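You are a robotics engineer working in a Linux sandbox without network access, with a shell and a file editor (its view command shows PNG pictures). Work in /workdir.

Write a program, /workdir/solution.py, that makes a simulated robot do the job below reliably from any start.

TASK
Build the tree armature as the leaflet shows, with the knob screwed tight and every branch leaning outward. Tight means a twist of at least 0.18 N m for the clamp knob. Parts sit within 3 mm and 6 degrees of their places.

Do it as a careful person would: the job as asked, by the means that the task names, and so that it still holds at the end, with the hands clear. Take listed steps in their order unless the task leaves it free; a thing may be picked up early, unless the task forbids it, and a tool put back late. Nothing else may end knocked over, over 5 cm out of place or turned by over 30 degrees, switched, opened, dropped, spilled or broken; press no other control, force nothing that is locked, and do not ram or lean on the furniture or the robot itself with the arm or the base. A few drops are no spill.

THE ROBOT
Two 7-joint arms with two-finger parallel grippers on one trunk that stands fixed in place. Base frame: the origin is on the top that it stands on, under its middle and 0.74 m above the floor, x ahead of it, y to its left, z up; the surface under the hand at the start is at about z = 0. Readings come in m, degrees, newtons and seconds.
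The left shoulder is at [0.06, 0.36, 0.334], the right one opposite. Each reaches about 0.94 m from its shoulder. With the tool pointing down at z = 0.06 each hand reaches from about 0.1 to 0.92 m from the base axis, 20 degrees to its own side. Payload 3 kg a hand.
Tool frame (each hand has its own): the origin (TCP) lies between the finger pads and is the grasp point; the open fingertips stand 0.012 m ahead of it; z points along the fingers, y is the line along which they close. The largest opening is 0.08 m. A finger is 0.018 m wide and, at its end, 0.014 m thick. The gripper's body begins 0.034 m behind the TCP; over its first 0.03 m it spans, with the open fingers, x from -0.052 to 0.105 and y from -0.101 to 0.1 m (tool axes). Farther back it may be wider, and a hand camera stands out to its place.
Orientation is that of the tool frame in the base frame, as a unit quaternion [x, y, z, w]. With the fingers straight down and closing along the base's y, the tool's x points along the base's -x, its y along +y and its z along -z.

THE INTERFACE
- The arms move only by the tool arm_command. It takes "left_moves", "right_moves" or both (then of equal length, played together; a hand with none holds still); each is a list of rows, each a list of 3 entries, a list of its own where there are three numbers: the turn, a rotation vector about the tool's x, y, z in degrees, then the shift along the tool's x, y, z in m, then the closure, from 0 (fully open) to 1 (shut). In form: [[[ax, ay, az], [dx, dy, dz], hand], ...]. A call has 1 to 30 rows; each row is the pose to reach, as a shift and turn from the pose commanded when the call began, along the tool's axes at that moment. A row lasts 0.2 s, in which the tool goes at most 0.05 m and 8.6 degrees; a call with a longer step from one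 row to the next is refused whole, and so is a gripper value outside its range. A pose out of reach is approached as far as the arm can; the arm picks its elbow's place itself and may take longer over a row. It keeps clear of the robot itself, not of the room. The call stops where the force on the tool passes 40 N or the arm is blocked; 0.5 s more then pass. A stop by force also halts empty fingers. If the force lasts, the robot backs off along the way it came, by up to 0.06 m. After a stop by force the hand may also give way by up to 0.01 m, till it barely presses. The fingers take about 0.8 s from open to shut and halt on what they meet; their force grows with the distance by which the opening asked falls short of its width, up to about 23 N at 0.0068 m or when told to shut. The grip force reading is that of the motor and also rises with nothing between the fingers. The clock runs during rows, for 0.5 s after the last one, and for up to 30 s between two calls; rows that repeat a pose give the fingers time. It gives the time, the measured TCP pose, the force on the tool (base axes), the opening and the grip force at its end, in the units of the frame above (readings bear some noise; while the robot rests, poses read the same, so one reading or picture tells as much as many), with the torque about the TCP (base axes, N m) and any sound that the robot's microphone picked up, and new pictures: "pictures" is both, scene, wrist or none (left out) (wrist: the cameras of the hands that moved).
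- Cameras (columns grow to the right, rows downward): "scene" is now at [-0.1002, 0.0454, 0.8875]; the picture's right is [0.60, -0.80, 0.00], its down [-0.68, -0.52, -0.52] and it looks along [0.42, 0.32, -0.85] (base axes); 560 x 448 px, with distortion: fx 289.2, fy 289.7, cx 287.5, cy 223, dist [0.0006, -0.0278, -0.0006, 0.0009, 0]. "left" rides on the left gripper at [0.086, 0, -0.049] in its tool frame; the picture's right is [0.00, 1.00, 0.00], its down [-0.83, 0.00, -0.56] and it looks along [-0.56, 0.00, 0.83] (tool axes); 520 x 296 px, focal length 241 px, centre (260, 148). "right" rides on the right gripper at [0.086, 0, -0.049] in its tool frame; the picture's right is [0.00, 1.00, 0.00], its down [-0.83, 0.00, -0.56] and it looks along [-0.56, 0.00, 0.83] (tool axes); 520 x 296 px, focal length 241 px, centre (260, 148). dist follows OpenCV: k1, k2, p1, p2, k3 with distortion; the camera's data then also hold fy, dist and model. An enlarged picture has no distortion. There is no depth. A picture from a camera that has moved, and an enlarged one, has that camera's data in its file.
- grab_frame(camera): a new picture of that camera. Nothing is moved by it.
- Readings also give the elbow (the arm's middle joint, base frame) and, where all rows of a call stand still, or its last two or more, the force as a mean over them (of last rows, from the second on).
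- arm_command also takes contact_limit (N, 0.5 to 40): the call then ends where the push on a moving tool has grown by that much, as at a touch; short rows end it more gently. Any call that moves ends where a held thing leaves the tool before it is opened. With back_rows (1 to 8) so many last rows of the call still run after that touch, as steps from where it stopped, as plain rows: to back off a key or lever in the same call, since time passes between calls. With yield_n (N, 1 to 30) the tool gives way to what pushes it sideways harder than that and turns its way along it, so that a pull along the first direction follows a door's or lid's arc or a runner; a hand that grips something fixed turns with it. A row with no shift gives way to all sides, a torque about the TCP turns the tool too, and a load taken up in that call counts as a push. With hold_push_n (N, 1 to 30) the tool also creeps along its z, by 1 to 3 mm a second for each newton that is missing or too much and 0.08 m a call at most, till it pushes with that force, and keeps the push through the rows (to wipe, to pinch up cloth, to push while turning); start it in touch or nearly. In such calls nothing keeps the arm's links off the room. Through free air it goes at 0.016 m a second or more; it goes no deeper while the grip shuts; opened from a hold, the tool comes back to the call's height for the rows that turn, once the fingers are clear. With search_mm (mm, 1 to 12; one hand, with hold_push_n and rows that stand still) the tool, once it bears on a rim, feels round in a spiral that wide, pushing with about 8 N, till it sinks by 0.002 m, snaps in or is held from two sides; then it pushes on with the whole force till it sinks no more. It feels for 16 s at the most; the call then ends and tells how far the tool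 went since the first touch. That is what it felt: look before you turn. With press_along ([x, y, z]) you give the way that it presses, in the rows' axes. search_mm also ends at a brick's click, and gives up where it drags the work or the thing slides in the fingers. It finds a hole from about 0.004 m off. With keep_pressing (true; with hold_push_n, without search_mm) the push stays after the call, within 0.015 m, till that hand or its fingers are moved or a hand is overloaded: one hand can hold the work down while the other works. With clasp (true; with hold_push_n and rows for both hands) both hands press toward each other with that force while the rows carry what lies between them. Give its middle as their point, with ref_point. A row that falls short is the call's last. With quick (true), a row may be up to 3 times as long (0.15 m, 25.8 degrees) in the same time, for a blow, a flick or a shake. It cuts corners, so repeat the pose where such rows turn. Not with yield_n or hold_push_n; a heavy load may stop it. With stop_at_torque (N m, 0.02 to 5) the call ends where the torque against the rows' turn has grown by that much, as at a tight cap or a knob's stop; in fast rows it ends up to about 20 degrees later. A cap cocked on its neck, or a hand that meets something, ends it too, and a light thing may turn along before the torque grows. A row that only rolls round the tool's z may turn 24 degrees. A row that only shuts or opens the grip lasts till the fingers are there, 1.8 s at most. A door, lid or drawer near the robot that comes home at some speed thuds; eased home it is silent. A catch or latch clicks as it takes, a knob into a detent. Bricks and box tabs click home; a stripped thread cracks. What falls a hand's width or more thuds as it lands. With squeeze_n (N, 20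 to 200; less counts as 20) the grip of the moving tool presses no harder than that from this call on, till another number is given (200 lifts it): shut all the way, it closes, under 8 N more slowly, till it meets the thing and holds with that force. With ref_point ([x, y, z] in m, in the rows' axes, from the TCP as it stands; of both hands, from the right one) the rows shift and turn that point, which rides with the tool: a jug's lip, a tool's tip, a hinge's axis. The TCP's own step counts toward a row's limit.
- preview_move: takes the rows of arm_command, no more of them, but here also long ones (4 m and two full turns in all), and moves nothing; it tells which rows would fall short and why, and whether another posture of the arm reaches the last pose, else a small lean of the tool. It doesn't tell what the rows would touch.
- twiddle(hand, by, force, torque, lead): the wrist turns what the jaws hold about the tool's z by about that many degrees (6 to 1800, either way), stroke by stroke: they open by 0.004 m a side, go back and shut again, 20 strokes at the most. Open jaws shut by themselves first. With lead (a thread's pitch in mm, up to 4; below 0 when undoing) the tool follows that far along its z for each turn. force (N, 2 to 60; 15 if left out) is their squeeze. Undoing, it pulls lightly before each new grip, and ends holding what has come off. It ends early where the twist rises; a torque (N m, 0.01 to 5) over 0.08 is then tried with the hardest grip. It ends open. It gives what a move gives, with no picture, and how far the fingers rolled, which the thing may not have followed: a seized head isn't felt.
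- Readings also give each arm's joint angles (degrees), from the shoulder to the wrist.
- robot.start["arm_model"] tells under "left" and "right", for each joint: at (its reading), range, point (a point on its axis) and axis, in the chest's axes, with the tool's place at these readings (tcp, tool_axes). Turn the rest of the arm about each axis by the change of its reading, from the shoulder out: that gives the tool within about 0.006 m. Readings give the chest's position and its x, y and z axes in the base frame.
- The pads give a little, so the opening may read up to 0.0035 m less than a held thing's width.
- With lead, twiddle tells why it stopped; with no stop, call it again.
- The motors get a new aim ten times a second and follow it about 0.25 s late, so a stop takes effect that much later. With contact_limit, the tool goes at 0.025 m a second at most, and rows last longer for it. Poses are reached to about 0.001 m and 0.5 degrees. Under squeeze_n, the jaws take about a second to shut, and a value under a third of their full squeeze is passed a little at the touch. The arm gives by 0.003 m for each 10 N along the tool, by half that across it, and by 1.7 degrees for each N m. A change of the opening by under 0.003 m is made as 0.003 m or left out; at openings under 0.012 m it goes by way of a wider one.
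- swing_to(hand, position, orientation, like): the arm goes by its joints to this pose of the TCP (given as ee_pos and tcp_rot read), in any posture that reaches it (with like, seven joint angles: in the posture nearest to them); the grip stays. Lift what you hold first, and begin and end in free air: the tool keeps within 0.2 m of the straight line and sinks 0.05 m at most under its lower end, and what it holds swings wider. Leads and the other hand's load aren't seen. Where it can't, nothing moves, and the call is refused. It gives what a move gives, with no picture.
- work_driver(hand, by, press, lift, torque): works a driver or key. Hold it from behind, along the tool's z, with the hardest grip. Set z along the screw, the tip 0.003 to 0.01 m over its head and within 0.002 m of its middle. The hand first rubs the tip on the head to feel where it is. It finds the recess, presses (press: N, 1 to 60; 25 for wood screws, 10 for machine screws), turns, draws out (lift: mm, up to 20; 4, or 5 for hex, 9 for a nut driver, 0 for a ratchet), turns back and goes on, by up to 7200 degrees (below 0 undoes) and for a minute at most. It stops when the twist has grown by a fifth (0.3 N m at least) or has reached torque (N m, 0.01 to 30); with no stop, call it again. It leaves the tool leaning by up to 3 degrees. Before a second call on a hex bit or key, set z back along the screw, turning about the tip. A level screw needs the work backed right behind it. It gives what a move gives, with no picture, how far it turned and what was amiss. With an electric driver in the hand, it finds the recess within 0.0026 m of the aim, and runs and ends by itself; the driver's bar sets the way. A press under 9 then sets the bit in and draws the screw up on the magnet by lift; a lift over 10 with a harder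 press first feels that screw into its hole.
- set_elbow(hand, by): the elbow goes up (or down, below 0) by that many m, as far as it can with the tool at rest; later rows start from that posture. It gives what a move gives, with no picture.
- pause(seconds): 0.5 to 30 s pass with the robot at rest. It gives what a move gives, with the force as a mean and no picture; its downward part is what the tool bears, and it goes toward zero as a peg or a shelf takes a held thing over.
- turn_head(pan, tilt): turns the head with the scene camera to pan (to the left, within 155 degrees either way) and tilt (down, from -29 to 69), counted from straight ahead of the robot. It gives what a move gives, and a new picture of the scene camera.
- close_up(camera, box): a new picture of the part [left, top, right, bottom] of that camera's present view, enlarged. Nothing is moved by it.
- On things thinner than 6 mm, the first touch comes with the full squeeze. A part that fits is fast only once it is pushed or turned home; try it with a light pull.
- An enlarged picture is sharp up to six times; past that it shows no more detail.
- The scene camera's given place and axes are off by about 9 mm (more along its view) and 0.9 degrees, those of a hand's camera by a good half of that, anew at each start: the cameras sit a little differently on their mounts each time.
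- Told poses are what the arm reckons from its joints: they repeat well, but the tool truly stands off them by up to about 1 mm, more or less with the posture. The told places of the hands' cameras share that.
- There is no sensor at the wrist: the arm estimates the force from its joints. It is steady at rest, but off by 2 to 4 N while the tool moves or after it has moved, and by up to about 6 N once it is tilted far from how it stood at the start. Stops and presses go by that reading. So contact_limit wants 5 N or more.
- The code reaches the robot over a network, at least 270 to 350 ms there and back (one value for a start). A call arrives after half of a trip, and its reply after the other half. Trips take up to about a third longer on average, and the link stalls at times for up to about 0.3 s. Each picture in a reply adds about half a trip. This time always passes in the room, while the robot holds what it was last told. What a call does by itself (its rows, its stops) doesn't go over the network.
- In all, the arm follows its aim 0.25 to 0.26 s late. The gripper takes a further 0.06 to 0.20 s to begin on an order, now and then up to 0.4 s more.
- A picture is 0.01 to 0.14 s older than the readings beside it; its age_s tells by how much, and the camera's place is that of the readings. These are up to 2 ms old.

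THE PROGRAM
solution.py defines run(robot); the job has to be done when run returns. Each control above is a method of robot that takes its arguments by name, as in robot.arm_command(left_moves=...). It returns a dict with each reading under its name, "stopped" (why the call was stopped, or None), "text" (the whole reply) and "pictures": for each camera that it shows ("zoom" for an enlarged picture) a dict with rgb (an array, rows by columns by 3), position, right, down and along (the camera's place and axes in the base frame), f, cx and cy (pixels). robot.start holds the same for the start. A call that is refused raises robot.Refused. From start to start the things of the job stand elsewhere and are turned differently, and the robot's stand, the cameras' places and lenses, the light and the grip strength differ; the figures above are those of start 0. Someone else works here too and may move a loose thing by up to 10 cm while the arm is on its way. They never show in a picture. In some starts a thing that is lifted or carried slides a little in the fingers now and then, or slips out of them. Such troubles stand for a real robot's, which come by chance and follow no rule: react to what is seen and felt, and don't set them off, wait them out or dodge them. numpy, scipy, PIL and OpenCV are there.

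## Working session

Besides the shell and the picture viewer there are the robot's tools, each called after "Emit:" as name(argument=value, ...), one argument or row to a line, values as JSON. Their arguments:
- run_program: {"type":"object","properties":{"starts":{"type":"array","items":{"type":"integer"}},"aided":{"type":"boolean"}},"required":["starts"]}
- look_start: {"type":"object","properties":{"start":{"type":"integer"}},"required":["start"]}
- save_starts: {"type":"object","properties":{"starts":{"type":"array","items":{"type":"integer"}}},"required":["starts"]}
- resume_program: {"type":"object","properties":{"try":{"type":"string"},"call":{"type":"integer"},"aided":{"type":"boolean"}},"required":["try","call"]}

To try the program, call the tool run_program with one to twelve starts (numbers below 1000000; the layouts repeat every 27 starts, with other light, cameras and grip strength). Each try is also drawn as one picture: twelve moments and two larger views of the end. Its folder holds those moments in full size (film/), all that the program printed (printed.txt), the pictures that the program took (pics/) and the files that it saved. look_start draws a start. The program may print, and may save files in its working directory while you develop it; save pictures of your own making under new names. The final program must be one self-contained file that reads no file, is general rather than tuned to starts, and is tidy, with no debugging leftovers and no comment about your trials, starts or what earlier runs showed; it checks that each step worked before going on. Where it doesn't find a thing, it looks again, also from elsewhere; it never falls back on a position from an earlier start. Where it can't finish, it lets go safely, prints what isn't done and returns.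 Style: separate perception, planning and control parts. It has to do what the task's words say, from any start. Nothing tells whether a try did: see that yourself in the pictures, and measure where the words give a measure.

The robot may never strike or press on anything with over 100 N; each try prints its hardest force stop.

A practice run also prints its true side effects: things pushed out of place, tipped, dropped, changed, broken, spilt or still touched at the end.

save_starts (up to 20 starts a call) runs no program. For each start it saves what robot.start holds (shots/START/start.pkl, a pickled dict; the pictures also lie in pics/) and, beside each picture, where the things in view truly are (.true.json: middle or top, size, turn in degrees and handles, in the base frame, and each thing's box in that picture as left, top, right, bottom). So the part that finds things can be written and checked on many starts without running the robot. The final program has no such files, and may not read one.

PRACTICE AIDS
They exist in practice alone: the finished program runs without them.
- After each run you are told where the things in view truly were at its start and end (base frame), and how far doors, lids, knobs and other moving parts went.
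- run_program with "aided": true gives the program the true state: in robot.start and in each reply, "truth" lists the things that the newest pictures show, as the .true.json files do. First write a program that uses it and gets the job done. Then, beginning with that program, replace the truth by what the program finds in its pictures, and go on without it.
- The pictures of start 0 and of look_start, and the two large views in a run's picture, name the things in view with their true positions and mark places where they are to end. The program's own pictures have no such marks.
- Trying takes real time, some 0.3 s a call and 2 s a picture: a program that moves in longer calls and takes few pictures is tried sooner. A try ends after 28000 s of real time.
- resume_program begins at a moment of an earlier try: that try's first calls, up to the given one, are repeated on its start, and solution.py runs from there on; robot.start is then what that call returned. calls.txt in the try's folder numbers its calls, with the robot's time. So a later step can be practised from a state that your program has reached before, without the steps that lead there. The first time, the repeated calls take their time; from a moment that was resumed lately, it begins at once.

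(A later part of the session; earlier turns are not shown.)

```bash
cd /workdir; wc -l src/*.py; cat src/a_geometry.py src/b_models.py
```

```text
   80 src/a_geometry.py
  283 src/b_models.py
  110 src/c2_scene.py
  269 src/c_perception.py
   77 src/d1_kinematics.py
  234 src/d2_planner.py
   92 src/e_control.py
  236 src/f_job.py
 1381 total
"""Builds the tree armature: post, rings, hubs, spacer, knob and branches.

Lengths are in mm and poses are 4 x 4 matrices in the base frame. The file has
six parts: geometry, models, perception, planning, control and the job itself.
"""
import itertools

import cv2
import numpy as np
from scipy.spatial.transform import Rotation

X, Y, Z = np.eye(3)


# ------------------------------------------------------------------ geometry

def frame(position=(0, 0, 0), rotation=np.eye(3)):
    pose = np.eye(4)
    pose[:3, :3], pose[:3, 3] = rotation, position
    return pose


def shift(x=0.0, y=0.0, z=0.0):
    return frame((x, y, z))


def turn(axis, degrees):
    return frame(rotation=spin(axis, np.radians(degrees)))


def spin(axis, angle):
    """Rotation matrices about one axis, for one angle or an array of them (radians)."""
    cross = np.cross(np.eye(3), axis)
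    angle = np.asarray(angle)[..., None, None]
    return np.eye(3) + np.sin(angle) * cross + (1 - np.cos(angle)) * (cross @ cross)


def inverse(pose):
    return np.linalg.inv(pose)


def apply(pose, points):
    return np.asarray(points) @ pose[:3, :3].T + pose[:3, 3]


def unit(vectors):
    return vectors / np.maximum(np.linalg.norm(vectors, axis=-1, keepdims=True), 1e-9)


def nudge(step):
    """The pose change for a shift (mm) and a rotation vector (degrees)."""
    return frame(step[:3], Rotation.from_rotvec(step[3:], degrees=True).as_matrix())


def difference(start, goal):
    """Shift and rotation vector that lead from one pose to another, in the first one's axes."""
    change = inverse(start) @ goal
    return np.r_[change[:3, 3], Rotation.from_matrix(change[:3, :3]).as_rotvec(degrees=True)]


def distance(a, b):
    return np.linalg.norm(a[:3, 3] - b[:3, 3])


def raised(pose, height):
    return shift(z=height) @ pose


def heading(pose):
    return np.degrees(np.arctan2(pose[1, 0], pose[0, 0]))


def lean(pose):
    return np.degrees(np.arccos(np.clip(pose[2, 2], -1, 1)))


def pointing_down(x, y, z, yaw):
    """A tool pose with the fingers down and the camera towards the given direction."""
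    return shift(x, y, z) @ turn(Z, yaw) @ turn(X, 180)


# -------------------------------------------------------------------- models

def rectangle(length, width):
    return np.array([(1, 1), (-1, 1), (-1, -1), (1, -1)]) * (length / 2, width / 2)


def circle(diameter, count=36):
    angles = np.arange(count) * 2 * np.pi / count
    return np.c_[np.cos(angles), np.sin(angles)] * diameter / 2


def level(outline, z):
    return np.c_[outline, np.full(len(outline), z)]


class Shape:
    """Convex solids, and sample points along the edges that a camera can see.

    A row of `samples` holds a point, the edge's direction, the normals of the two faces
    that meet there and the point at which its visibility is tested. A smooth edge lies
    on a round wall and shows only where it is the outline.
    """

    def __init__(self, spacing=2.5):
        self.spacing = spacing
        self.samples, self.smooth = np.zeros((0, 5, 3)), np.zeros(0, bool)
        self.planes, self.first_planes, self.solids = np.zeros((0, 4)), [], []
        self.corners, self.middle, self.radius = np.zeros((0, 3)), np.zeros(3), 0.0

    def edge(self, a, b, one, other, smooth=False, offset=0):
        count = max(1, round(np.linalg.norm(b - a) / self.spacing) - 1)
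        points = np.linspace(a, b, count + 2)[1:-1]
        rows = np.stack(np.broadcast_arrays(points, unit(b - a), one, other, points + offset), 1)
        self.samples = np.concatenate([self.samples, rows])
        self.smooth = np.r_[self.smooth, [smooth] * count]

    def prism(self, outline, low, high, place=np.eye(4), edges=('foot', 'wall', 'top'), solid=True):
        foot, top = apply(place, level(outline, low)), apply(place, level(outline, high))
        up = place[:3, 2]
        walls = unit(np.cross(np.roll(foot, -1, 0) - foot, up))
        for i in range(len(outline)):
            if 'foot' in edges:
                self.edge(foot[i - 1], foot[i], walls[i - 1], -up)
            if 'top' in edges:
                self.edge(top[i - 1], top[i], walls[i - 1], up)
            if 'wall' in edges:
                self.edge(foot[i], top[i], walls[i - 1], walls[i], smooth=len(outline) > 8)
        if solid:
            self.solid(foot, top)
        return self

    def solid(self, foot, top):
        up = unit(top[0] - foot[0])
        normals = np.vstack([unit(np.cross(np.roll(foot, -1, 0) - foot, up)), up, -up])
        self.first_planes.append(len(self.planes))
        self.planes = np.vstack([self.planes, np.c_[normals, (normals * np.vstack([foot, top[0], foot[0]])).sum(1)]])
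        self.solids.append(np.vstack([foot, top]))
        self.corners = np.vstack(self.solids)
        self.middle = (self.corners.min(0) + self.corners.max(0)) / 2
        self.radius = np.linalg.norm(self.corners - self.middle, axis=1).max()

    def join(self, other, place):
        samples = other.samples @ place[:3, :3].T
        samples[:, ::4] += place[:3, 3]
        self.samples, self.smooth = np.concatenate([self.samples, samples]), np.r_[self.smooth, other.smooth]
        for corners in other.solids:
            self.solid(*np.split(apply(place, corners), 2))

    def hole(self, mouth, z, bore=None, depth=0.0, up=Z):
        """The rim of a hole in the face at height z and, below it, the end of its chamfer."""
        rim = level(mouth, z)
        for i in range(len(rim)):
            self.edge(rim[i - 1], rim[i], up, up)
            if bore is not None:
                inner = level(bore, z - depth * up[2])
                self.edge(inner[i - 1], inner[i], up, up, offset=depth * up)
        return self

    def socket(self, outer, mouth, bore, low, high, at=(0, 0)):
        self.prism(rectangle(outer, outer) + at, low, high)
        return self.hole(rectangle(mouth, mouth) + at, high, rectangle(bore, bore) + at, (mouth - bore) / 2)

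    def gap(self, points):
        """About how far points lie outside the nearest solid."""
        heights = points @ self.planes[:, :3].T - self.planes[:, 3]
        return np.maximum.reduceat(heights, self.first_planes, axis=1).min(1)

    def hides(self, points, eye):
        """Which points are hidden from the eye by one of the solids."""
        inside = self.planes[:, 3] - 0.15 - points @ self.planes[:, :3].T
        slope = unit(eye - points) @ self.planes[:, :3].T
        reach = inside / np.where(np.abs(slope) < 1e-9, 1e-9, slope)
        enter = np.maximum.reduceat(np.where(slope < 0, reach, -np.inf), self.first_planes, axis=1)
        leave = np.minimum.reduceat(np.where(slope < 0, np.inf, reach), self.first_planes, axis=1)
        ahead = enter < np.linalg.norm(eye - points, axis=1)[:, None]
        return ((enter < leave) & (leave > 0.3) & ahead).any(1)


class Kind:
    """A sort of thing: its shape, how it is spotted from above and how it is gripped.

    `inside` and `outside` are points that do and don't show its colour. It looks the same
    after a turn by `symmetry` degrees.
    """

    def __init__(self, shape, colour=None, inside=(), outside=(), symmetry=360, grips=()):
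        self.shape, self.colour, self.symmetry = shape, colour, symmetry
        self.inside, self.outside = np.array(inside, float), np.array(outside, float)
        self.grips = grips


class Grip:
    """A tool pose in a thing's frame, the thing's width there, and a price for choosing it."""

    def __init__(self, pose, width, cost=0.0):
        self.pose, self.width, self.cost = pose, width, cost
        self.opening = min(2 * width, width + 18, 80)

    def tilted(self, degrees):
        return Grip(self.pose @ turn(Y, degrees), self.width, self.cost + (degrees / 22) ** 2)


def grips_round(z, width, step, first=0, cost=0.0):
    return [Grip(pointing_down(0, 0, z, yaw), width, cost) for yaw in range(first, 360, step)]


def square_ring(side):
    corners = rectangle(side, side)
    return np.vstack([corners, (corners + np.roll(corners, 1, 0)) / 2])


def make_board():
    shape = Shape(7).prism(rectangle(169.4, 169.4), 0, 20).prism(rectangle(90, 90), 20, 24, edges=('top',))
    shape.spacing = 2.5
    shape.socket(25.6, 19.6, 16.3, 24, 45)
    inside = np.vstack([square_ring(110), square_ring(155)])
    outside = np.vstack([square_ring(70), square_ring(205)])
    return Kind(shape, 'wood', level(inside, 20), level(outside, 20), 90, grips_round(39, 25.6, 90))


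def make_post():
    square = rectangle(15.7, 15.7)
    shape = Shape().prism(square, 0, 20.2).prism(rectangle(28, 28), 20.2, 24.2)
    shape.prism(circle(8, 12), 141.2, 152.8, edges=('wall', 'top'))
    shape.prism(square, 24.2, 141.2, edges=('top',))
    shape.spacing = 5
    shape.prism(square, 24.2, 141.2, edges=('wall',), solid=False)
    return Kind(shape, symmetry=90, grips=grips_round(125, 16, 90))


def make_ring(diameter):
    shape = Shape().prism(circle(diameter), 1, 15, edges=('foot', 'wall')).hole(circle(diameter - 2), 16)
    shape.spacing = 1.5
    shape.hole(rectangle(19.2, 19.2), 16, rectangle(16.6, 16.6), 1.3)
    inside, outside = circle(diameter - 7, 16), np.vstack([circle(diameter + 10, 16), circle(4, 6)])
    return Kind(shape, 'brown', level(inside, 16), level(outside, 16), 90, grips_round(17, diameter, 30))


def make_hub(colour, count, radius, grips):
    shape = Shape().socket(26, 19.2, 16.6, 0, 20)
    inside = [square_ring(22)]
    for at in circle(2 * radius, count):
        shape.socket(18, 12.5, 10, 0, 20, at)
        arm = rectangle(radius - 22, 10) + (radius / 2 + 2, 0)
        shape.prism(arm, 0, 13.5, turn(Z, np.degrees(np.arctan2(at[1], at[0]))), ('top',) if count > 2 else ())
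        inside += [square_ring(14) + at, [at * 0.55]]
    inside = np.vstack(inside)
    around = np.vstack([circle(size, 24) for size in (44, 64, 84, 2 * radius + 36)])
    outside = around[np.abs(shape.gap(level(around, 10)) - 12) < 6]
    return Kind(shape, colour, level(inside, 18), level(outside, 18), 360 // count, grips)


def make_spacer():
    shape = Shape().socket(24, 19.2, 16.6, 0, 30)
    inside = np.vstack([square_ring(18), square_ring(8)])
    return Kind(shape, 'dark', level(inside, 26), level(circle(46, 16), 26), 90, grips_round(24, 24, 90))


def make_knob():
    shape = Shape().prism(circle(22.5, 24), 0, 8, edges=('foot', 'wall')).prism(circle(30), 8, 20)
    shape.hole(circle(8, 16), 20)
    inside = np.vstack([circle(23, 12), circle(10, 4)])
    return Kind(shape, 'dark', level(inside, 16), level(circle(44, 16), 16), 0, grips_round(19, 30, 30))


def make_branch(pieces, grips):
    """A square rod that bends towards +x; a piece is its length and its angle from upright."""
    shape, start = Shape(), np.zeros(3)
    for i, (length, angle) in enumerate(pieces):
        place = frame(start) @ turn(Y, angle)
        shape.spacing = 1.3
        shape.prism(rectangle(9, 9), 0, length, place, ('foot',) * (i == 0) + ('top',) * (i == len(pieces) - 1))
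        shape.spacing = 3
        shape.prism(rectangle(9, 9), 0, length, place, ('wall',), solid=False)
        start = apply(place, length * Z)
    return Kind(shape, grips=[Grip(pointing_down(x, 0, z, 0), 9, 2 * i) for i, (x, z) in enumerate(grips)])


def make_holder():
    shape = Shape(7).prism(rectangle(280, 73), 0, 22)
    along = np.arange(-130, 131, 20)
    inside = [(u, v) for u in along for v in (-28, 28)]
    outside = [(u, v) for u in along for v in (-50, 50)] + [(u, v) for u in (-152, 152) for v in range(-25, 26, 10)]
    return Kind(shape, 'brown', level(inside, 22), level(outside, 22), 180)


def make_leaflet():
    """A sheet on a stand, facing -y. It is spotted by the boards that are printed on it."""
    sheet = shift(y=-96.5) @ turn(X, 63)
    shape = Shape(5)
    side = np.array([(-96.5, 0), (96.5, 0), (96.5, 200), (40, 268)])
    shape.prism(side, -210, 210, frame(rotation=np.c_[Y, Z, X]), edges=())
    shape.prism(rectangle(420, 297) + (0, 148.5), -1, 0, sheet, ('top',), solid=False)
    for patch in ([(112, 29), (188, 29), (188, 106), (112, 106)], [(5, 44), (59, 20), (97, 52), (48, 73)],
                  [(-198, 191), (-143, 169), (-102, 200), (-158, 222)]):
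        shape.prism(np.array(patch), -1, 0, sheet, ('top',), solid=False)
    inside = {40: (-160, -70, -28, 25, 78, 122, 178), 92: (122, 135, 165, 178), 174: (-75, -22, 22, 78, 124, 172)}
    outside = {40: (-105, -3, 103, 198), 92: (-180, -120, -95, -5, 10, 95, 198), 174: (-195, -102, 0, 103, 195)}
    inside, outside = (apply(sheet, [(u, v, 0) for v in rows for u in rows[v]]) for rows in (inside, outside))
    return Kind(shape, 'wood', inside, outside)


def make_fingers(opening):
    """The two fingers in the tool's frame, a little oversize."""
    shape = Shape()
    for side in (1, -1):
        for width, thick, out, low, high in ((20, 16, 7.5, -13, 13), (24, 20, 16, -36, -10)):
            shape.prism(rectangle(width, thick) + (0, side * (opening / 2 + out)), low, high, edges=())
    return shape


BOARD, HOLDER, LEAFLET, POST = make_board(), make_holder(), make_leaflet(), make_post()
RINGS = [make_ring(diameter) for diameter in (58, 48, 38)]
FOUR_WAY_HUB = make_hub('green', 4, 43, grips_round(16, 36.5, 90, 45))
TWO_WAY_HUB = make_hub('yellow', 2, 26, grips_round(16, 26, 180) + grips_round(16, 70, 180, 90, cost=2))
SPACER, KNOB = make_spacer(), make_knob()
LONG_BRANCH = make_branch([(43, 0), (45.5, 58), (39, 29)], grips=[(12, 50), (28, 61)])
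SHORT_BRANCH = make_branch([(43, 0), (40.4, 40)], grips=[(10, 55)])


class Thing:
    """One thing. It rides with its carrier, if it has one; its pose is None while unknown."""

    def __init__(self, name, kind, carrier=None, local=None):
        self.name, self.kind, self.shape = name, kind, kind.shape
        self.carrier, self.local = carrier, local

    @property
    def pose(self):
        if self.carrier is None:
            return self.local
        return None if self.carrier.pose is None else self.carrier.pose @ self.local

    @pose.setter
    def pose(self, pose):
        self.local = pose if self.carrier is None else inverse(self.carrier.pose) @ pose

    @property
    def middle(self):
        return apply(self.pose, self.shape.middle)

    @property
    def corners(self):
        return apply(self.pose, self.shape.corners)

    @property
    def root(self):
        """The thing on the table that this one stands on, or itself."""
        return self.carrier.root if isinstance(self.carrier, Thing) else self

    def rides_on(self, other):
        return self is other or (isinstance(self.carrier, Thing) and self.carrier.rides_on(other))

    def hand_to(self, carrier):
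        pose, self.carrier = self.pose, carrier
        self.pose = pose

    def lose(self):
        self.carrier = self.local = None

    def gap(self, points):
        return self.shape.gap(apply(inverse(self.pose), points))
```

```bash
cd /workdir; cat src/d1_kinematics.py src/d2_planner.py
```

```text
# ------------------------------------------------------------------ planning

def angle_about(axis, u, v):
    """The angle that turns u towards v about the axis."""
    return np.arctan2(np.cross(u, v) @ axis, (u * v).sum(-1) - (u @ axis) * (v @ axis))


def two_angles(a, b, u, v, branch):
    """Angles about a and b such that turning u about b, then about a, gives v."""
    ab, normal = a @ b, np.cross(a, b)
    middle = (((v @ a) - ab * (u @ b))[:, None] * a + ((u @ b) - ab * (v @ a))[:, None] * b) / (1 - ab ** 2)
    with np.errstate(invalid='ignore'):
        middle += (branch * np.sqrt((u * u).sum(-1) - (middle * middle).sum(-1)))[:, None] * unit(normal)
    return angle_about(a, middle, v), angle_about(b, u, middle)


def rotate(rotations, vectors):
    return (rotations @ vectors[..., None])[..., 0]


class Kinematics:
    """An arm with a ball shoulder and crossing wrist axes. Joint angles are in degrees."""

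    def __init__(self, start, side):
        model = start['arm_model'][side]
        chest = frame(1000 * np.array(start['chest position']), np.array(start['chest axes']).T)
        axes = Rotation.from_matrix(np.array(model['tool_axes']).T).as_matrix()
        self.rest = np.array(model['at'], float)
        self.low, self.high = np.array(model['range'], float).T
        self.points = apply(chest, 1000 * np.array(model['point']))
        self.axes = unit(np.array(model['axis']) @ chest[:3, :3].T)
        self.tool = chest @ frame(1000 * np.array(model['tcp']), axes)
        self.shoulder = self.points[0]

    def forward(self, postures):
        """Joint points (n, 7, 3) and tool poses (n, 4, 4) of several postures."""
        angles = np.radians(np.atleast_2d(postures) - self.rest)
        poses = np.tile(np.eye(4), (len(angles), 1, 1))
        joints = []
        for axis, point, angle in zip(self.axes, self.points, angles.T):
            joints.append(poses[:, :3, :3] @ point + poses[:, :3, 3])
            poses[:, :3, :3] = poses[:, :3, :3] @ spin(axis, angle)
            poses[:, :3, 3] = joints[-1] - poses[:, :3, :3] @ point
        return np.stack(joints, 1), poses @ self.tool

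    def postures(self, goal):
        """All postures that reach a tool pose, swept over the angle of the last joint."""
        a, (shoulder, _, _, elbow, wrist, _, flange) = self.axes, self.points
        rolls = np.radians(np.arange(self.low[6], self.high[6], 2.0) - self.rest[6])
        q7, wrist_side, shoulder_side = (g.ravel() for g in np.meshgrid(rolls, (1, -1), (1, -1)))
        change = goal @ inverse(self.tool)
        whole = change[:3, :3] @ spin(a[6], -q7)
        reach = apply(change, flange) + whole @ (wrist - flange) - shoulder
        fore, upper = wrist - elbow, shoulder - elbow
        lengths = np.linalg.norm(fore), np.linalg.norm(upper)
        with np.errstate(invalid='ignore'):
            bend = np.arccos((fore @ fore + upper @ upper - (reach * reach).sum(-1)) / (2 * np.prod(lengths)))
        folded = angle_about(a[3], fore, upper)
        q4 = folded - np.sign(folded) * bend
        back = rotate(whole.transpose(0, 2, 1), -reach)
        q5, q6 = two_angles(a[4], a[5], back, spin(a[3], -q4) @ upper - fore, wrist_side)
        ball = whole @ (spin(a[3], q4) @ spin(a[4], q5) @ spin(a[5], q6)).transpose(0, 2, 1)
        q1, q2 = two_angles(a[0], a[1], np.tile(a[2], (len(q7), 1)), ball @ a[2], shoulder_side)
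        last = (spin(a[0], q1) @ spin(a[1], q2)).transpose(0, 2, 1) @ ball
        q3 = angle_about(a[2], a[1], last @ a[1])
        found = np.degrees(np.c_[q1, q2, q3, q4, q5, q6, q7]) + self.rest
        found = (found - self.low) % 360 + self.low
        return found[((found > self.low + 2) & (found < self.high - 2)).all(1)]

    def strain(self, postures):
        """How awkward postures are: near a joint's limit, twisted, or with the arm stretched."""
        margin = np.minimum(postures - self.low, self.high - postures)
        margin[:, 3] = np.minimum(2 * margin[:, 3], postures[:, 3] - 30)
        twist = (postures[:, 2] / 90) ** 2 + (postures[:, 4] / 70) ** 2
        return 3 * (np.maximum(1 - margin / 22, 0) ** 2).sum(1) + twist



TILTS = (0, 15, 30, 45)
HOVER = 80
TRAVEL_HEIGHT = 305
LINK_RADIUS = 75
TABLE = Thing('table', Kind(Shape()), None, np.eye(4))
HEAD_POLE = np.array([(0, 0, z, 70) for z in range(0, 900, 80)])


def hand_balls(tool, opening):
    """Balls (centre and radius) that fill a gripper with its camera and wrist."""
    finger = ((4, 8), (10, 8), (4, 0), (10, 0), (11, -8), (4, -12), (15, -16), (19, -24), (6, -24), (22, -30))
    balls = [(x, side * (opening / 2 + out), z, 4) for side in (1, -1) for out, z in finger for x in (-5, 5)]
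    balls += [(x, y, -45, 11) for x in (-11, 11) for y in range(-90, 91, 12)]
    balls += [(0, y, z, 25) for y in range(-78, 79, 26) for z in (-65, -90)]
    balls += [(87, 0, -49, 19), (55, 0, -75, 12), (-37, 0, -63, 16), (-37, 0, -80, 16)]
    balls += [(0, 0, -135, 50), (0, 0, -200, 55)]
    balls = np.array(balls)
    return np.c_[apply(tool, balls[:, :3]), balls[:, 3]]


def link_balls(kinematics, postures):
    """Balls along the upper arm and the forearm, for each posture."""
    joints = kinematics.forward(postures)[0]
    spans = [(0, 3, 0.5), (0, 3, 1), (3, 4, 0.25), (3, 4, 0.5), (3, 4, 0.75), (3, 4, 1)]
    centres = np.stack([joints[:, a] + (joints[:, b] - joints[:, a]) * share for a, b, share in spans], 1)
    return np.dstack([centres, np.full(centres.shape[:2], LINK_RADIUS)])


def base_balls(kinematics):
    x, y, z = kinematics.shoulder
    return np.array([(x, y, 30, 80), (x, y, 140, 65), (x, y, 240, 75), (x, y, z, 120)])


def clearance(balls, things, other_balls):
    """How far each ball is from the nearest thing or other ball."""
    gaps = (np.linalg.norm(balls[:, None, :3] - other_balls[:, :3], axis=2) - other_balls[:, 3]).min(1)
    for thing in things:
        near = np.linalg.norm(balls[:, :3] - thing.middle, axis=1) < thing.shape.radius + balls[:, 3] + 30
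        if near.any():
            gaps[near] = np.minimum(gaps[near], thing.gap(balls[near, :3]))
    return gaps - balls[:, 3]


def crowding(gap, wanted):
    return np.where(gap > 0, 4 * np.maximum(1 - gap / wanted, 0) ** 2, np.inf)


def table_grid(xs, ys):
    return level(np.array(list(itertools.product(xs, ys))), 0.0)


def outline_of(points):
    return cv2.convexHull(np.array(points, np.float32)[:, :2].round(1))[:, 0].astype(float)


def footprint(thing):
    """Points along a thing's outline, just above the table."""
    hull = outline_of(thing.corners)
    sides = [np.linspace(a, b, int(np.linalg.norm(b - a) / 12) + 2) for a, b in zip(hull, np.roll(hull, 1, 0))]
    return level(np.vstack(sides), 8)


class Step:
    """A part's way onto its carrier.

    `seats` are its possible final poses in the carrier's frame. It can first touch at
    `entry` above the seat, is sighted from `view` above that and let go at `release`.
    """

    def __init__(self, part, carrier, seats, entry, view, release=0):
        self.part, self.carrier, self.seats = part, carrier, seats
        self.entry, self.hover, self.release = entry, entry + view, release

    def pose(self, seat, height):
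        return self.carrier.pose @ raised(seat, height)


def turned(seat, step):
    return [turn(Z, angle) @ seat for angle in range(0, 360, step)]


def assembly_steps(scene):
    """The leaflet's steps in their order. Each is worked out once the one before it is done."""
    def onto_post(part, height, seats=None):
        release = max(0, 127 - height - part.kind.grips[0].pose[2, 3])
        return Step(part, scene.post, seats or turned(shift(z=height), 90), 153 - height, 50, release)

    yield Step(scene.post, scene.board, turned(shift(z=25), 90), 20, 30)
    for ring, height in zip(scene.rings, (24, 40, 56)):
        yield onto_post(ring, height)
    yield onto_post(scene.lower_hub, 72)
    yield onto_post(scene.spacer, 92)
    crosswise = [seat for seat in turned(shift(z=122), 90) if abs((scene.post.pose @ seat)[1, 0]) > 0.7]
    yield onto_post(scene.upper_hub, 122, crosswise)
    yield Step(scene.knob, scene.post, turned(shift(z=149.4), 30), 3.6, 40)
    for branches, hub, radius in ((scene.long_branches, scene.lower_hub, 43),
                                  (scene.short_branches, scene.upper_hub, 26)):
        for branch, seat in zip(branches, turned(shift(radius, 0, 3), hub.kind.symmetry)):
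            yield Step(branch, hub, [seat], 17, 30)


class Route:
    """A hand's way down to a pose: from the travelling height by way of a hover."""

    def __init__(self, hand, goal, hover, lookout):
        self.hand, self.goal, self.hover, self.lookout = hand, goal, hover, lookout
        self.cost, self.posture, self.grip = np.inf, None, None


class Planner:
    """Chooses hands, grips and postures that are within reach and clear of everything."""

    def __init__(self, scene, hands):
        self.scene, self.hands, self.failed = scene, hands, []
        self.parking, self.surroundings = {}, {hand: HEAD_POLE for hand in hands}
        for hand in hands:
            x, y, _ = hand.kinematics.shoulder
            spot_y = y + 280 if y > 0 else y + 30
            self.parking[hand] = self.station(hand, pointing_down(x + 290, spot_y, 340, 180))
        for hand, other in itertools.permutations(hands):
            parked = self.parking[other]
            self.surroundings[hand] = np.vstack([HEAD_POLE, base_balls(other.kinematics), hand_balls(parked.goal, 80),
                                                 link_balls(other.kinematics, parked.posture)[0]])

    def lookout(self, pose, hang=12):
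        """The pose above this one at which a hand travels, well away from the shoulders."""
        pose = raised(pose, max(0, TRAVEL_HEIGHT + hang - pose[2, 3]))
        for hand in self.hands:
            outward = (pose[:3, 3] - hand.kinematics.shoulder) * (1, 1, 0)
            pose[:3, 3] += unit(outward) * max(0, 320 - np.linalg.norm(outward))
        return pose

    def route(self, hand, goal, hover, opening, part=None, hang=12):
        """Rates the way to a tool pose and picks the posture to begin it with."""
        route = Route(hand, goal, hover, self.lookout(hover, hang))
        halfway = frame((hover[:3, 3] + route.lookout[:3, 3]) / 2, hover[:3, :3])
        things, fixed, arm = self.scene.known(part), self.surroundings[hand], hand.kinematics
        cost = sum(10 for failed in self.failed if failed.hand is hand
                   and np.abs(difference(failed.goal, goal)).max() < 10)
        for pose in (goal, hover, halfway, route.lookout):
            balls, postures = hand_balls(pose, opening), arm.postures(pose)
            if not len(postures) or (balls[:, 2] - balls[:, 3]).min() < 1:
                return route
            cost += crowding(clearance(balls, things, np.vstack([fixed, base_balls(arm)])).min(), 10)
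            if np.isinf(cost):
                return route
            strain = arm.strain(postures)
            if route.posture is not None:
                strain += (((postures - route.posture) / 90) ** 2).sum(1)
            order = strain.argsort()[:30]
            links = link_balls(arm, postures[order])
            gaps = clearance(links.reshape(-1, 4), things, fixed).reshape(len(order), -1).min(1)
            strain = strain[order] + crowding(gaps, 40)
            route.posture = postures[order[strain.argmin()]]
            cost += strain.min() / 2
        route.cost = float(cost)
        return route

    def station(self, hand, pose):
        return self.route(hand, pose, pose, 80)

    def placing(self, hand, grip, step):
        """The best seat for a part that is held by this grip, and the route to it."""
        routes = [self.route(hand, step.pose(seat, step.release) @ grip.pose, step.pose(seat, step.hover) @ grip.pose,
                             grip.opening, step.part, grip.pose[2, 3]) for seat in step.seats]
        return min(zip(step.seats, routes), key=lambda pair: pair[1].cost, default=(None, Route(hand, *[None] * 3)))

    def picking(self, part, onward, tilts=TILTS):
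        """The best route to a grip on a part; `onward` rates what a hand then has to do."""
        best, least = None, np.inf
        for tilt, hand, grip in itertools.product(tilts, self.hands, part.kind.grips):
            grip = grip.tilted(tilt)
            goal = part.pose @ grip.pose
            hover = raised(goal, HOVER)
            cost = grip.cost + (0 if hand.is_near(hover) else 1.5)
            if cost < least:
                route = self.route(hand, goal, hover, grip.opening, part)
                route.grip = grip
                cost += route.cost
            if cost < least:
                cost += onward(hand, grip)
            if cost < least:
                best, least = route, cost
        return best

    def dragging(self):
        """How to drag the board to where both arms reach it well: its lane, its shift and the
        parts in the way. None if there is nothing to be gained."""
        board, (left, right) = self.scene.board, (hand.kinematics.shoulder for hand in self.hands)
        outlines = {thing: footprint(thing) for thing in self.scene.known(board) if not thing.carrier}
        shifts = table_grid(range(-260, 261, 10), range(-260, 261, 10))
        cramped = 400 - np.linalg.norm((board.pose[:3, 3] + shifts - left)[:, :2], axis=1)
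        stretched = np.linalg.norm((board.pose[:3, 3] + shifts - right)[:, :2], axis=1) - 730
        costs = (np.maximum([cramped, stretched], 0) ** 2).sum(0) / 30 ** 2 + (shifts ** 2).sum(1) / 180 ** 2
        best, least = None, costs[len(costs) // 2] - 2
        for cost, offset in sorted(zip(costs, shifts), key=lambda pair: pair[0]):
            if cost > least:
                break
            lane = Thing('lane', Kind(Shape().prism(outline_of([*board.corners, *(board.corners + offset)]), 0, 20,
                                                    edges=())), None, np.eye(4))
            in_the_way = []
            for thing, points in outlines.items():
                if lane.gap(points).min() < min(12, board.gap(points).min() - 0.5):
                    in_the_way.append(thing)
                    cost += 1.3 if thing.kind.grips else np.inf
                else:
                    cost += (max(25 - board.gap(points - offset).min(), 0) / 18) ** 2
            if cost < least:
                best, least = (lane, offset, in_the_way), cost
        return best

    def pushing(self, hand, grip, offset):
        """Rates a grip for dragging the board. Along the pads, the socket would slide."""
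        board = self.scene.board
        goal = frame(offset) @ board.pose @ grip.pose
        sliding = (unit(offset) @ goal[:3, 0]) ** 2
        return self.route(hand, goal, raised(goal, HOVER), grip.opening, board).cost + 3 * sliding

    def setting_down(self, part, *keep_clear):
        """The step that puts a part on a free place among the job's things."""
        spots = table_grid(range(160, 521, 20), range(0, 721, 20))
        room = np.min([thing.gap(spots + 8 * Z) for thing in [*self.scene.known(part), *keep_clear]], axis=0)
        room = np.minimum(room - part.shape.radius, 60)
        for hand in self.hands:
            room = np.minimum(room, np.linalg.norm((spots - hand.kinematics.shoulder)[:, :2], axis=1) / 3 - 50)
        worth, seats = room - np.linalg.norm(spots - part.pose[:3, 3], axis=1) / 30, []
        for _ in range(4):
            best = spots[worth.argmax()]
            if room[worth.argmax()] > 15:
                seats += [frame(best) @ turn(Z, heading(part.pose) + angle) for angle in range(0, 360, 90)]
            worth[np.linalg.norm(spots - best, axis=1) < 120] = -np.inf
        return Step(part, TABLE, seats, 0, HOVER)
```

```bash
cd /workdir; cat src/e_control.py src/f_job.py
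```

```text
# ------------------------------------------------------------------- control

class Trouble(Exception):
    """Something didn't go as planned."""


class Link:
    """The connection to the robot, with its latest readings."""

    def __init__(self, robot):
        self.robot, self.reading = robot, robot.start

    def call(self, control, **arguments):
        try:
            reply = getattr(self.robot, control)(**arguments)
        except self.robot.Refused as refusal:
            raise Trouble(f'{control} was refused: {refusal}') from refusal
        if 'left_ee_pos' in reply:
            self.reading = reply
        return reply


class Hand:
    """One arm with its gripper and camera. `aim` is the pose that it was last told to reach."""

    def __init__(self, link, side):
        self.link, self.side = link, side
        self.kinematics = Kinematics(link.reading, side)
        self.camera = Camera(link.reading['pictures'][side], self.pose)
        self.aim, self.asked_opening = self.pose, 80

    @property
    def pose(self):
        position, rotation = (self.link.reading[self.side + name] for name in ('_ee_pos', '_tcp_rot'))
        return frame(1000 * np.array(position), Rotation.from_quat(rotation).as_matrix())

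    @property
    def opening(self):
        return 1000 * self.link.reading[self.side + '_grip_width']

    def is_near(self, pose, reach=60, angle=35):
        away = difference(self.pose, pose)
        return np.linalg.norm(away[:3]) < reach and np.linalg.norm(away[3:]) < angle

    def play(self, path, **options):
        """Sends poses as rows, and gives the reason if they were stopped."""
        steps = [difference(self.aim, pose) for pose in path]
        rows = [[step[3:].tolist(), (step[:3] / 1000).tolist(), 1 - self.asked_opening / 80] for step in steps]
        stopped = self.link.call('arm_command', **{self.side + '_moves': rows}, **options)['stopped']
        self.aim = path[-1] if not stopped and self.is_near(path[-1], 3.5, 2) else self.pose
        return stopped

    def line(self, goal, stride):
        move = difference(self.aim, goal)
        count = int(max(np.linalg.norm(move[:3]) / stride, np.linalg.norm(move[3:]) / 7)) + 1
        count = min(count, 28)
        return [self.aim @ nudge(move * share) for share in np.linspace(0, 1, count + 1)[1:]]

    def glide(self, goal):
        """Goes straight through free air, and comes to rest."""
        stopped = self.play(self.line(goal, 35) + [goal] * 2)
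        if stopped or not self.is_near(goal, 5, 3):
            raise Trouble(f'the {self.side} hand fell short: {stopped}')

    def feel(self, goal, force=8):
        """Goes slowly, till it is there or meets something."""
        return self.play(self.line(goal, 5) + [goal], contact_limit=force)

    def swing(self, goal, posture):
        stopped = self.link.call('swing_to', hand=self.side, position=(goal[:3, 3] / 1000).tolist(),
                                 orientation=Rotation.from_matrix(goal[:3, :3]).as_quat().tolist(),
                                 like=posture.tolist())['stopped']
        self.aim = self.pose if stopped else goal
        if stopped:
            raise Trouble(f'the {self.side} arm was stopped: {stopped}')

    def set_jaws(self, opening):
        self.asked_opening = float(opening)
        self.play([self.aim] * 3)

    def screw(self, lead, torque):
        """Turns what is between the jaws clockwise, and tells whether it reached the torque."""
        stopped = self.link.call('twiddle', hand=self.side, by=1800, lead=lead, torque=torque)['stopped']
        self.aim, self.asked_opening = self.pose, self.opening
        return 'torque asked' in (stopped or '')

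    def look(self, points=None):
        """Takes a picture without distortion, enlarged round the points if any are given."""
        reply = self.link.call('close_up', camera=self.side, box=self.camera.box(self.pose, points))
        return View(reply['pictures']['zoom'], self.camera, self.pose, self.opening)


# ----------------------------------------------------------------------- job

STATIONS = [('right', 370, 40, -90), ('right', 370, 40, 180), ('right', 370, 40, 0),
            ('left', 400, 430, 90), ('left', 400, 430, 180), ('left', 400, 430, -90), ('left', 400, 430, 0)]
MORE_STATIONS = [('left', 330, 600, 90), ('left', 330, 600, 0), ('left', 450, 250, 180), ('left', 450, 250, 0),
                 ('right', 300, 100, 0), ('right', 300, -60, 180), ('right', 450, -60, 180)]
ON_TABLE_SLACK = (3, 3, 1, 0.1, 0.1, 3)
POST_SLACK = (0.4, 0.4, 0.4, 1.2, 1.2, 1.2)
SEATED_SLACK = (0.7, 0.7, 0.8, 1.5, 1.5, 2.5)
HELD_SLACK = (1.5, 0.8, 2, 0.7, 2.5, 2)
RETRY_OFFSETS = [(0, 0), (0, 0), (1.2, 0), (-1.2, 0), (0, 1.2), (0, -1.2)]


class Job:
    """Builds the armature step by step, and looks whether each step has worked."""

    def __init__(self, robot):
        link = Link(robot)
        self.hands = {side: Hand(link, side) for side in ('left', 'right')}
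        self.scene = Scene()
        self.planner = Planner(self.scene, list(self.hands.values()))

    def held_by(self, hand):
        return next((thing for thing in self.scene.things if thing.carrier is hand), None)

    def travel(self, route):
        """Brings a hand to a route's hover, with the other hand out of the way."""
        for hand, parking in self.planner.parking.items():
            if hand is not route.hand and not hand.is_near(parking.goal, 10, 10):
                self.follow(parking)
        self.follow(route)

    def follow(self, route):
        hand, load = route.hand, self.held_by(route.hand)
        if np.isinf(route.cost):
            raise Trouble('there is no clear way for either hand')
        try:
            if not hand.is_near(route.hover):
                hand.glide(self.planner.lookout(hand.pose, hand.pose[2, 3] - load.pose[2, 3] if load else 12))
                hand.swing(route.lookout, route.posture)
            hand.glide(route.hover)
        except Trouble:
            self.planner.failed.append(route)
            raise

    def views_from(self, stations):
        for side, x, y, yaw in stations:
            hand = self.hands[side]
            try:
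                self.travel(self.planner.station(hand, pointing_down(x, y, 320, yaw)))
            except Trouble:
                continue
            yield hand.look()

    def survey(self):
        views = list(self.views_from(STATIONS))
        self.scene.calibrate(views)
        self.search(views, MORE_STATIONS)

    def search(self, views=(), stations=STATIONS + MORE_STATIONS):
        """Looks from one place after another till nothing is missing."""
        views, more = list(views), self.views_from(stations)
        while self.scene.missing():
            view = next(more, None)
            if view is None:
                self.scene.find(views, 0.45)
                break
            views.append(view)
            self.scene.find(views, 0.7)
        if self.scene.missing():
            raise Trouble('not found: ' + ', '.join(thing.name for thing in self.scene.missing()))

    def sight(self, hand, thing, focus=None):
        """Finds a thing exactly, from the one on the table upwards. Tells whether it was there."""
        scene, root = self.scene, thing.root
        chain = [link for link in (scene.post, thing) if thing.rides_on(link) and link is not root]
        root.pose = shift(*root.pose[:2, 3]) @ turn(Z, heading(root.pose))
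        if not scene.refit(hand.look(root.corners), root, ON_TABLE_SLACK):
            root.lose()
            return False
        view = chain and hand.look(thing.corners if focus is None else focus)
        for link in dict.fromkeys(chain):
            if link is scene.post:
                seen = scene.refit(view, link, POST_SLACK, link.pose @ shift(z=20), whole=True)
            else:
                seen = scene.refit(view, link, SEATED_SLACK)
            if not seen:
                return False
        return True

    def sight_load(self, hand):
        """Measures how the part sits in the fingers."""
        part = self.held_by(hand)
        view = hand.look(part.corners)
        if not any(self.scene.refit(view, part, factor * np.array(HELD_SLACK), hand.pose) for factor in (1, 3)):
            raise Trouble(f'the {part.name} is not seen in the fingers')

    def reach(self, part, onward, tilts=TILTS):
        """Brings a hand down round a part, after a close look at it."""
        seen = False
        for _ in range(5):
            self.search()
            route = self.planner.picking(part, onward, tilts)
            if route is None:
                raise Trouble(f'the {part.name} is out of reach')
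            hand = route.hand
            if seen and hand.is_near(route.hover, 15):
                break
            self.travel(route)
            hand.set_jaws(route.grip.opening)
            seen = self.sight(hand, part)
        else:
            raise Trouble(f'the {part.name} is not seen clearly')
        hand.glide(route.hover)
        hand.feel(route.goal)
        if not hand.is_near(route.goal, 2.5, 2):
            hand.glide(route.hover)
            raise Trouble(f'the fingers did not get round the {part.name}')
        return route

    def grip(self, part, onward):
        route = self.reach(part, onward)
        hand = route.hand
        hand.set_jaws(0)
        if abs(hand.opening + 1 - route.grip.width) > 3.5:
            hand.set_jaws(route.grip.opening)
            hand.glide(route.hover)
            raise Trouble(f'the grip missed the {part.name}')
        part.hand_to(hand)
        return route

    def fetch(self, step):
        """Lifts a step's part, unless it is held already, and brings it over its seat."""
        part = step.part
        if not isinstance(part.carrier, Hand):
            route = self.grip(part, lambda hand, grip: self.planner.placing(hand, grip, step)[1].cost)
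            route.hand.glide(route.hover)
        self.search()
        seat, route = self.planner.placing(part.carrier, Grip(inverse(part.local), part.carrier.opening), step)
        self.travel(route)
        return route.hand, seat

    def let_go(self, hand, carrier, seat):
        part = self.held_by(hand)
        hand.set_jaws(Grip(hand.pose, hand.opening + 1).opening)
        part.carrier, part.local = carrier, seat
        hand.glide(raised(hand.aim, HOVER))

    def set_down(self, part, *keep_clear):
        step = self.planner.setting_down(part, *keep_clear)
        hand, seat = self.fetch(step)
        hand.glide(step.pose(seat, 35) @ inverse(part.local))
        hand.feel(step.pose(seat, -2) @ inverse(part.local))
        self.let_go(hand, None, seat)

    def place_board(self):
        """Drags the board to where both hands can work over it."""
        board = self.scene.board
        for _ in range(8):
            self.search()
            drag = self.planner.dragging()
            if drag is None:
                return
            lane, offset, in_the_way = drag
            if in_the_way:
                self.set_down(in_the_way[0], lane)
                continue
            start = board.pose
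            route = self.grip(board, lambda hand, grip: self.planner.pushing(hand, grip, offset))
            if distance(start, board.pose) < 8:
                route.hand.feel(frame(offset) @ route.hand.aim, 25)
            self.let_go(route.hand, None, board.pose)
            self.sight(route.hand, board)

    def insert(self, hand, step, seat, offset):
        """Lowers the held part onto its seat, and tells whether it went on."""
        def tool(height):
            aim = step.pose(seat, height) @ inverse(step.part.local)
            return frame(hand.pose[:3, :2] @ offset * (1, 1, 0)) @ aim

        hand.glide(tool(step.entry + 6))
        hand.feel(tool(step.release or -2))
        if difference(step.pose(seat, step.release), step.part.pose)[2] < 2.5:
            return True
        hand.glide(raised(hand.pose, step.hover - difference(step.pose(seat, 0), step.part.pose)[2]))
        return False

    def mount(self, step):
        part = step.part
        for offset in RETRY_OFFSETS[:3]:
            hand, seat = self.fetch(step)
            focus = apply(step.pose(seat, step.entry), [(x, y, z) for x, y in rectangle(50, 50) for z in (-30, 5)])
            if not self.sight(hand, step.carrier, focus):
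                continue
            self.sight_load(hand)
            if self.insert(hand, step, seat, offset):
                self.let_go(hand, step.carrier, seat)
                if not self.sight(hand, part):
                    print(f'the {part.name} is not seen in its place')
                return
        raise Trouble(f'the {part.name} does not go on')

    def tighten(self):
        knob = self.scene.knob
        route = self.reach(knob, lambda hand, grip: 0, tilts=(0,))
        tight = any(route.hand.screw(lead=1.25, torque=0.3) for _ in range(6))
        knob.local = shift(z=142)
        route.hand.glide(raised(route.hand.pose, HOVER))
        self.sight(route.hand, knob)
        if not tight:
            raise Trouble('the knob did not get tight')

    def attempt(self, action, *arguments):
        for tries_left in range(1, -1, -1):
            try:
                return action(*arguments)
            except Trouble as trouble:
                print(trouble)
                if not tries_left:
                    raise

    def build(self):
        self.survey()
        self.attempt(self.place_board)
        for step in assembly_steps(self.scene):
            self.attempt(self.mount, step)
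            if step.part is self.scene.knob:
                self.attempt(self.tighten)
        for route in self.planner.parking.values():
            self.follow(route)


def run(robot):
    Job(robot).build()
```

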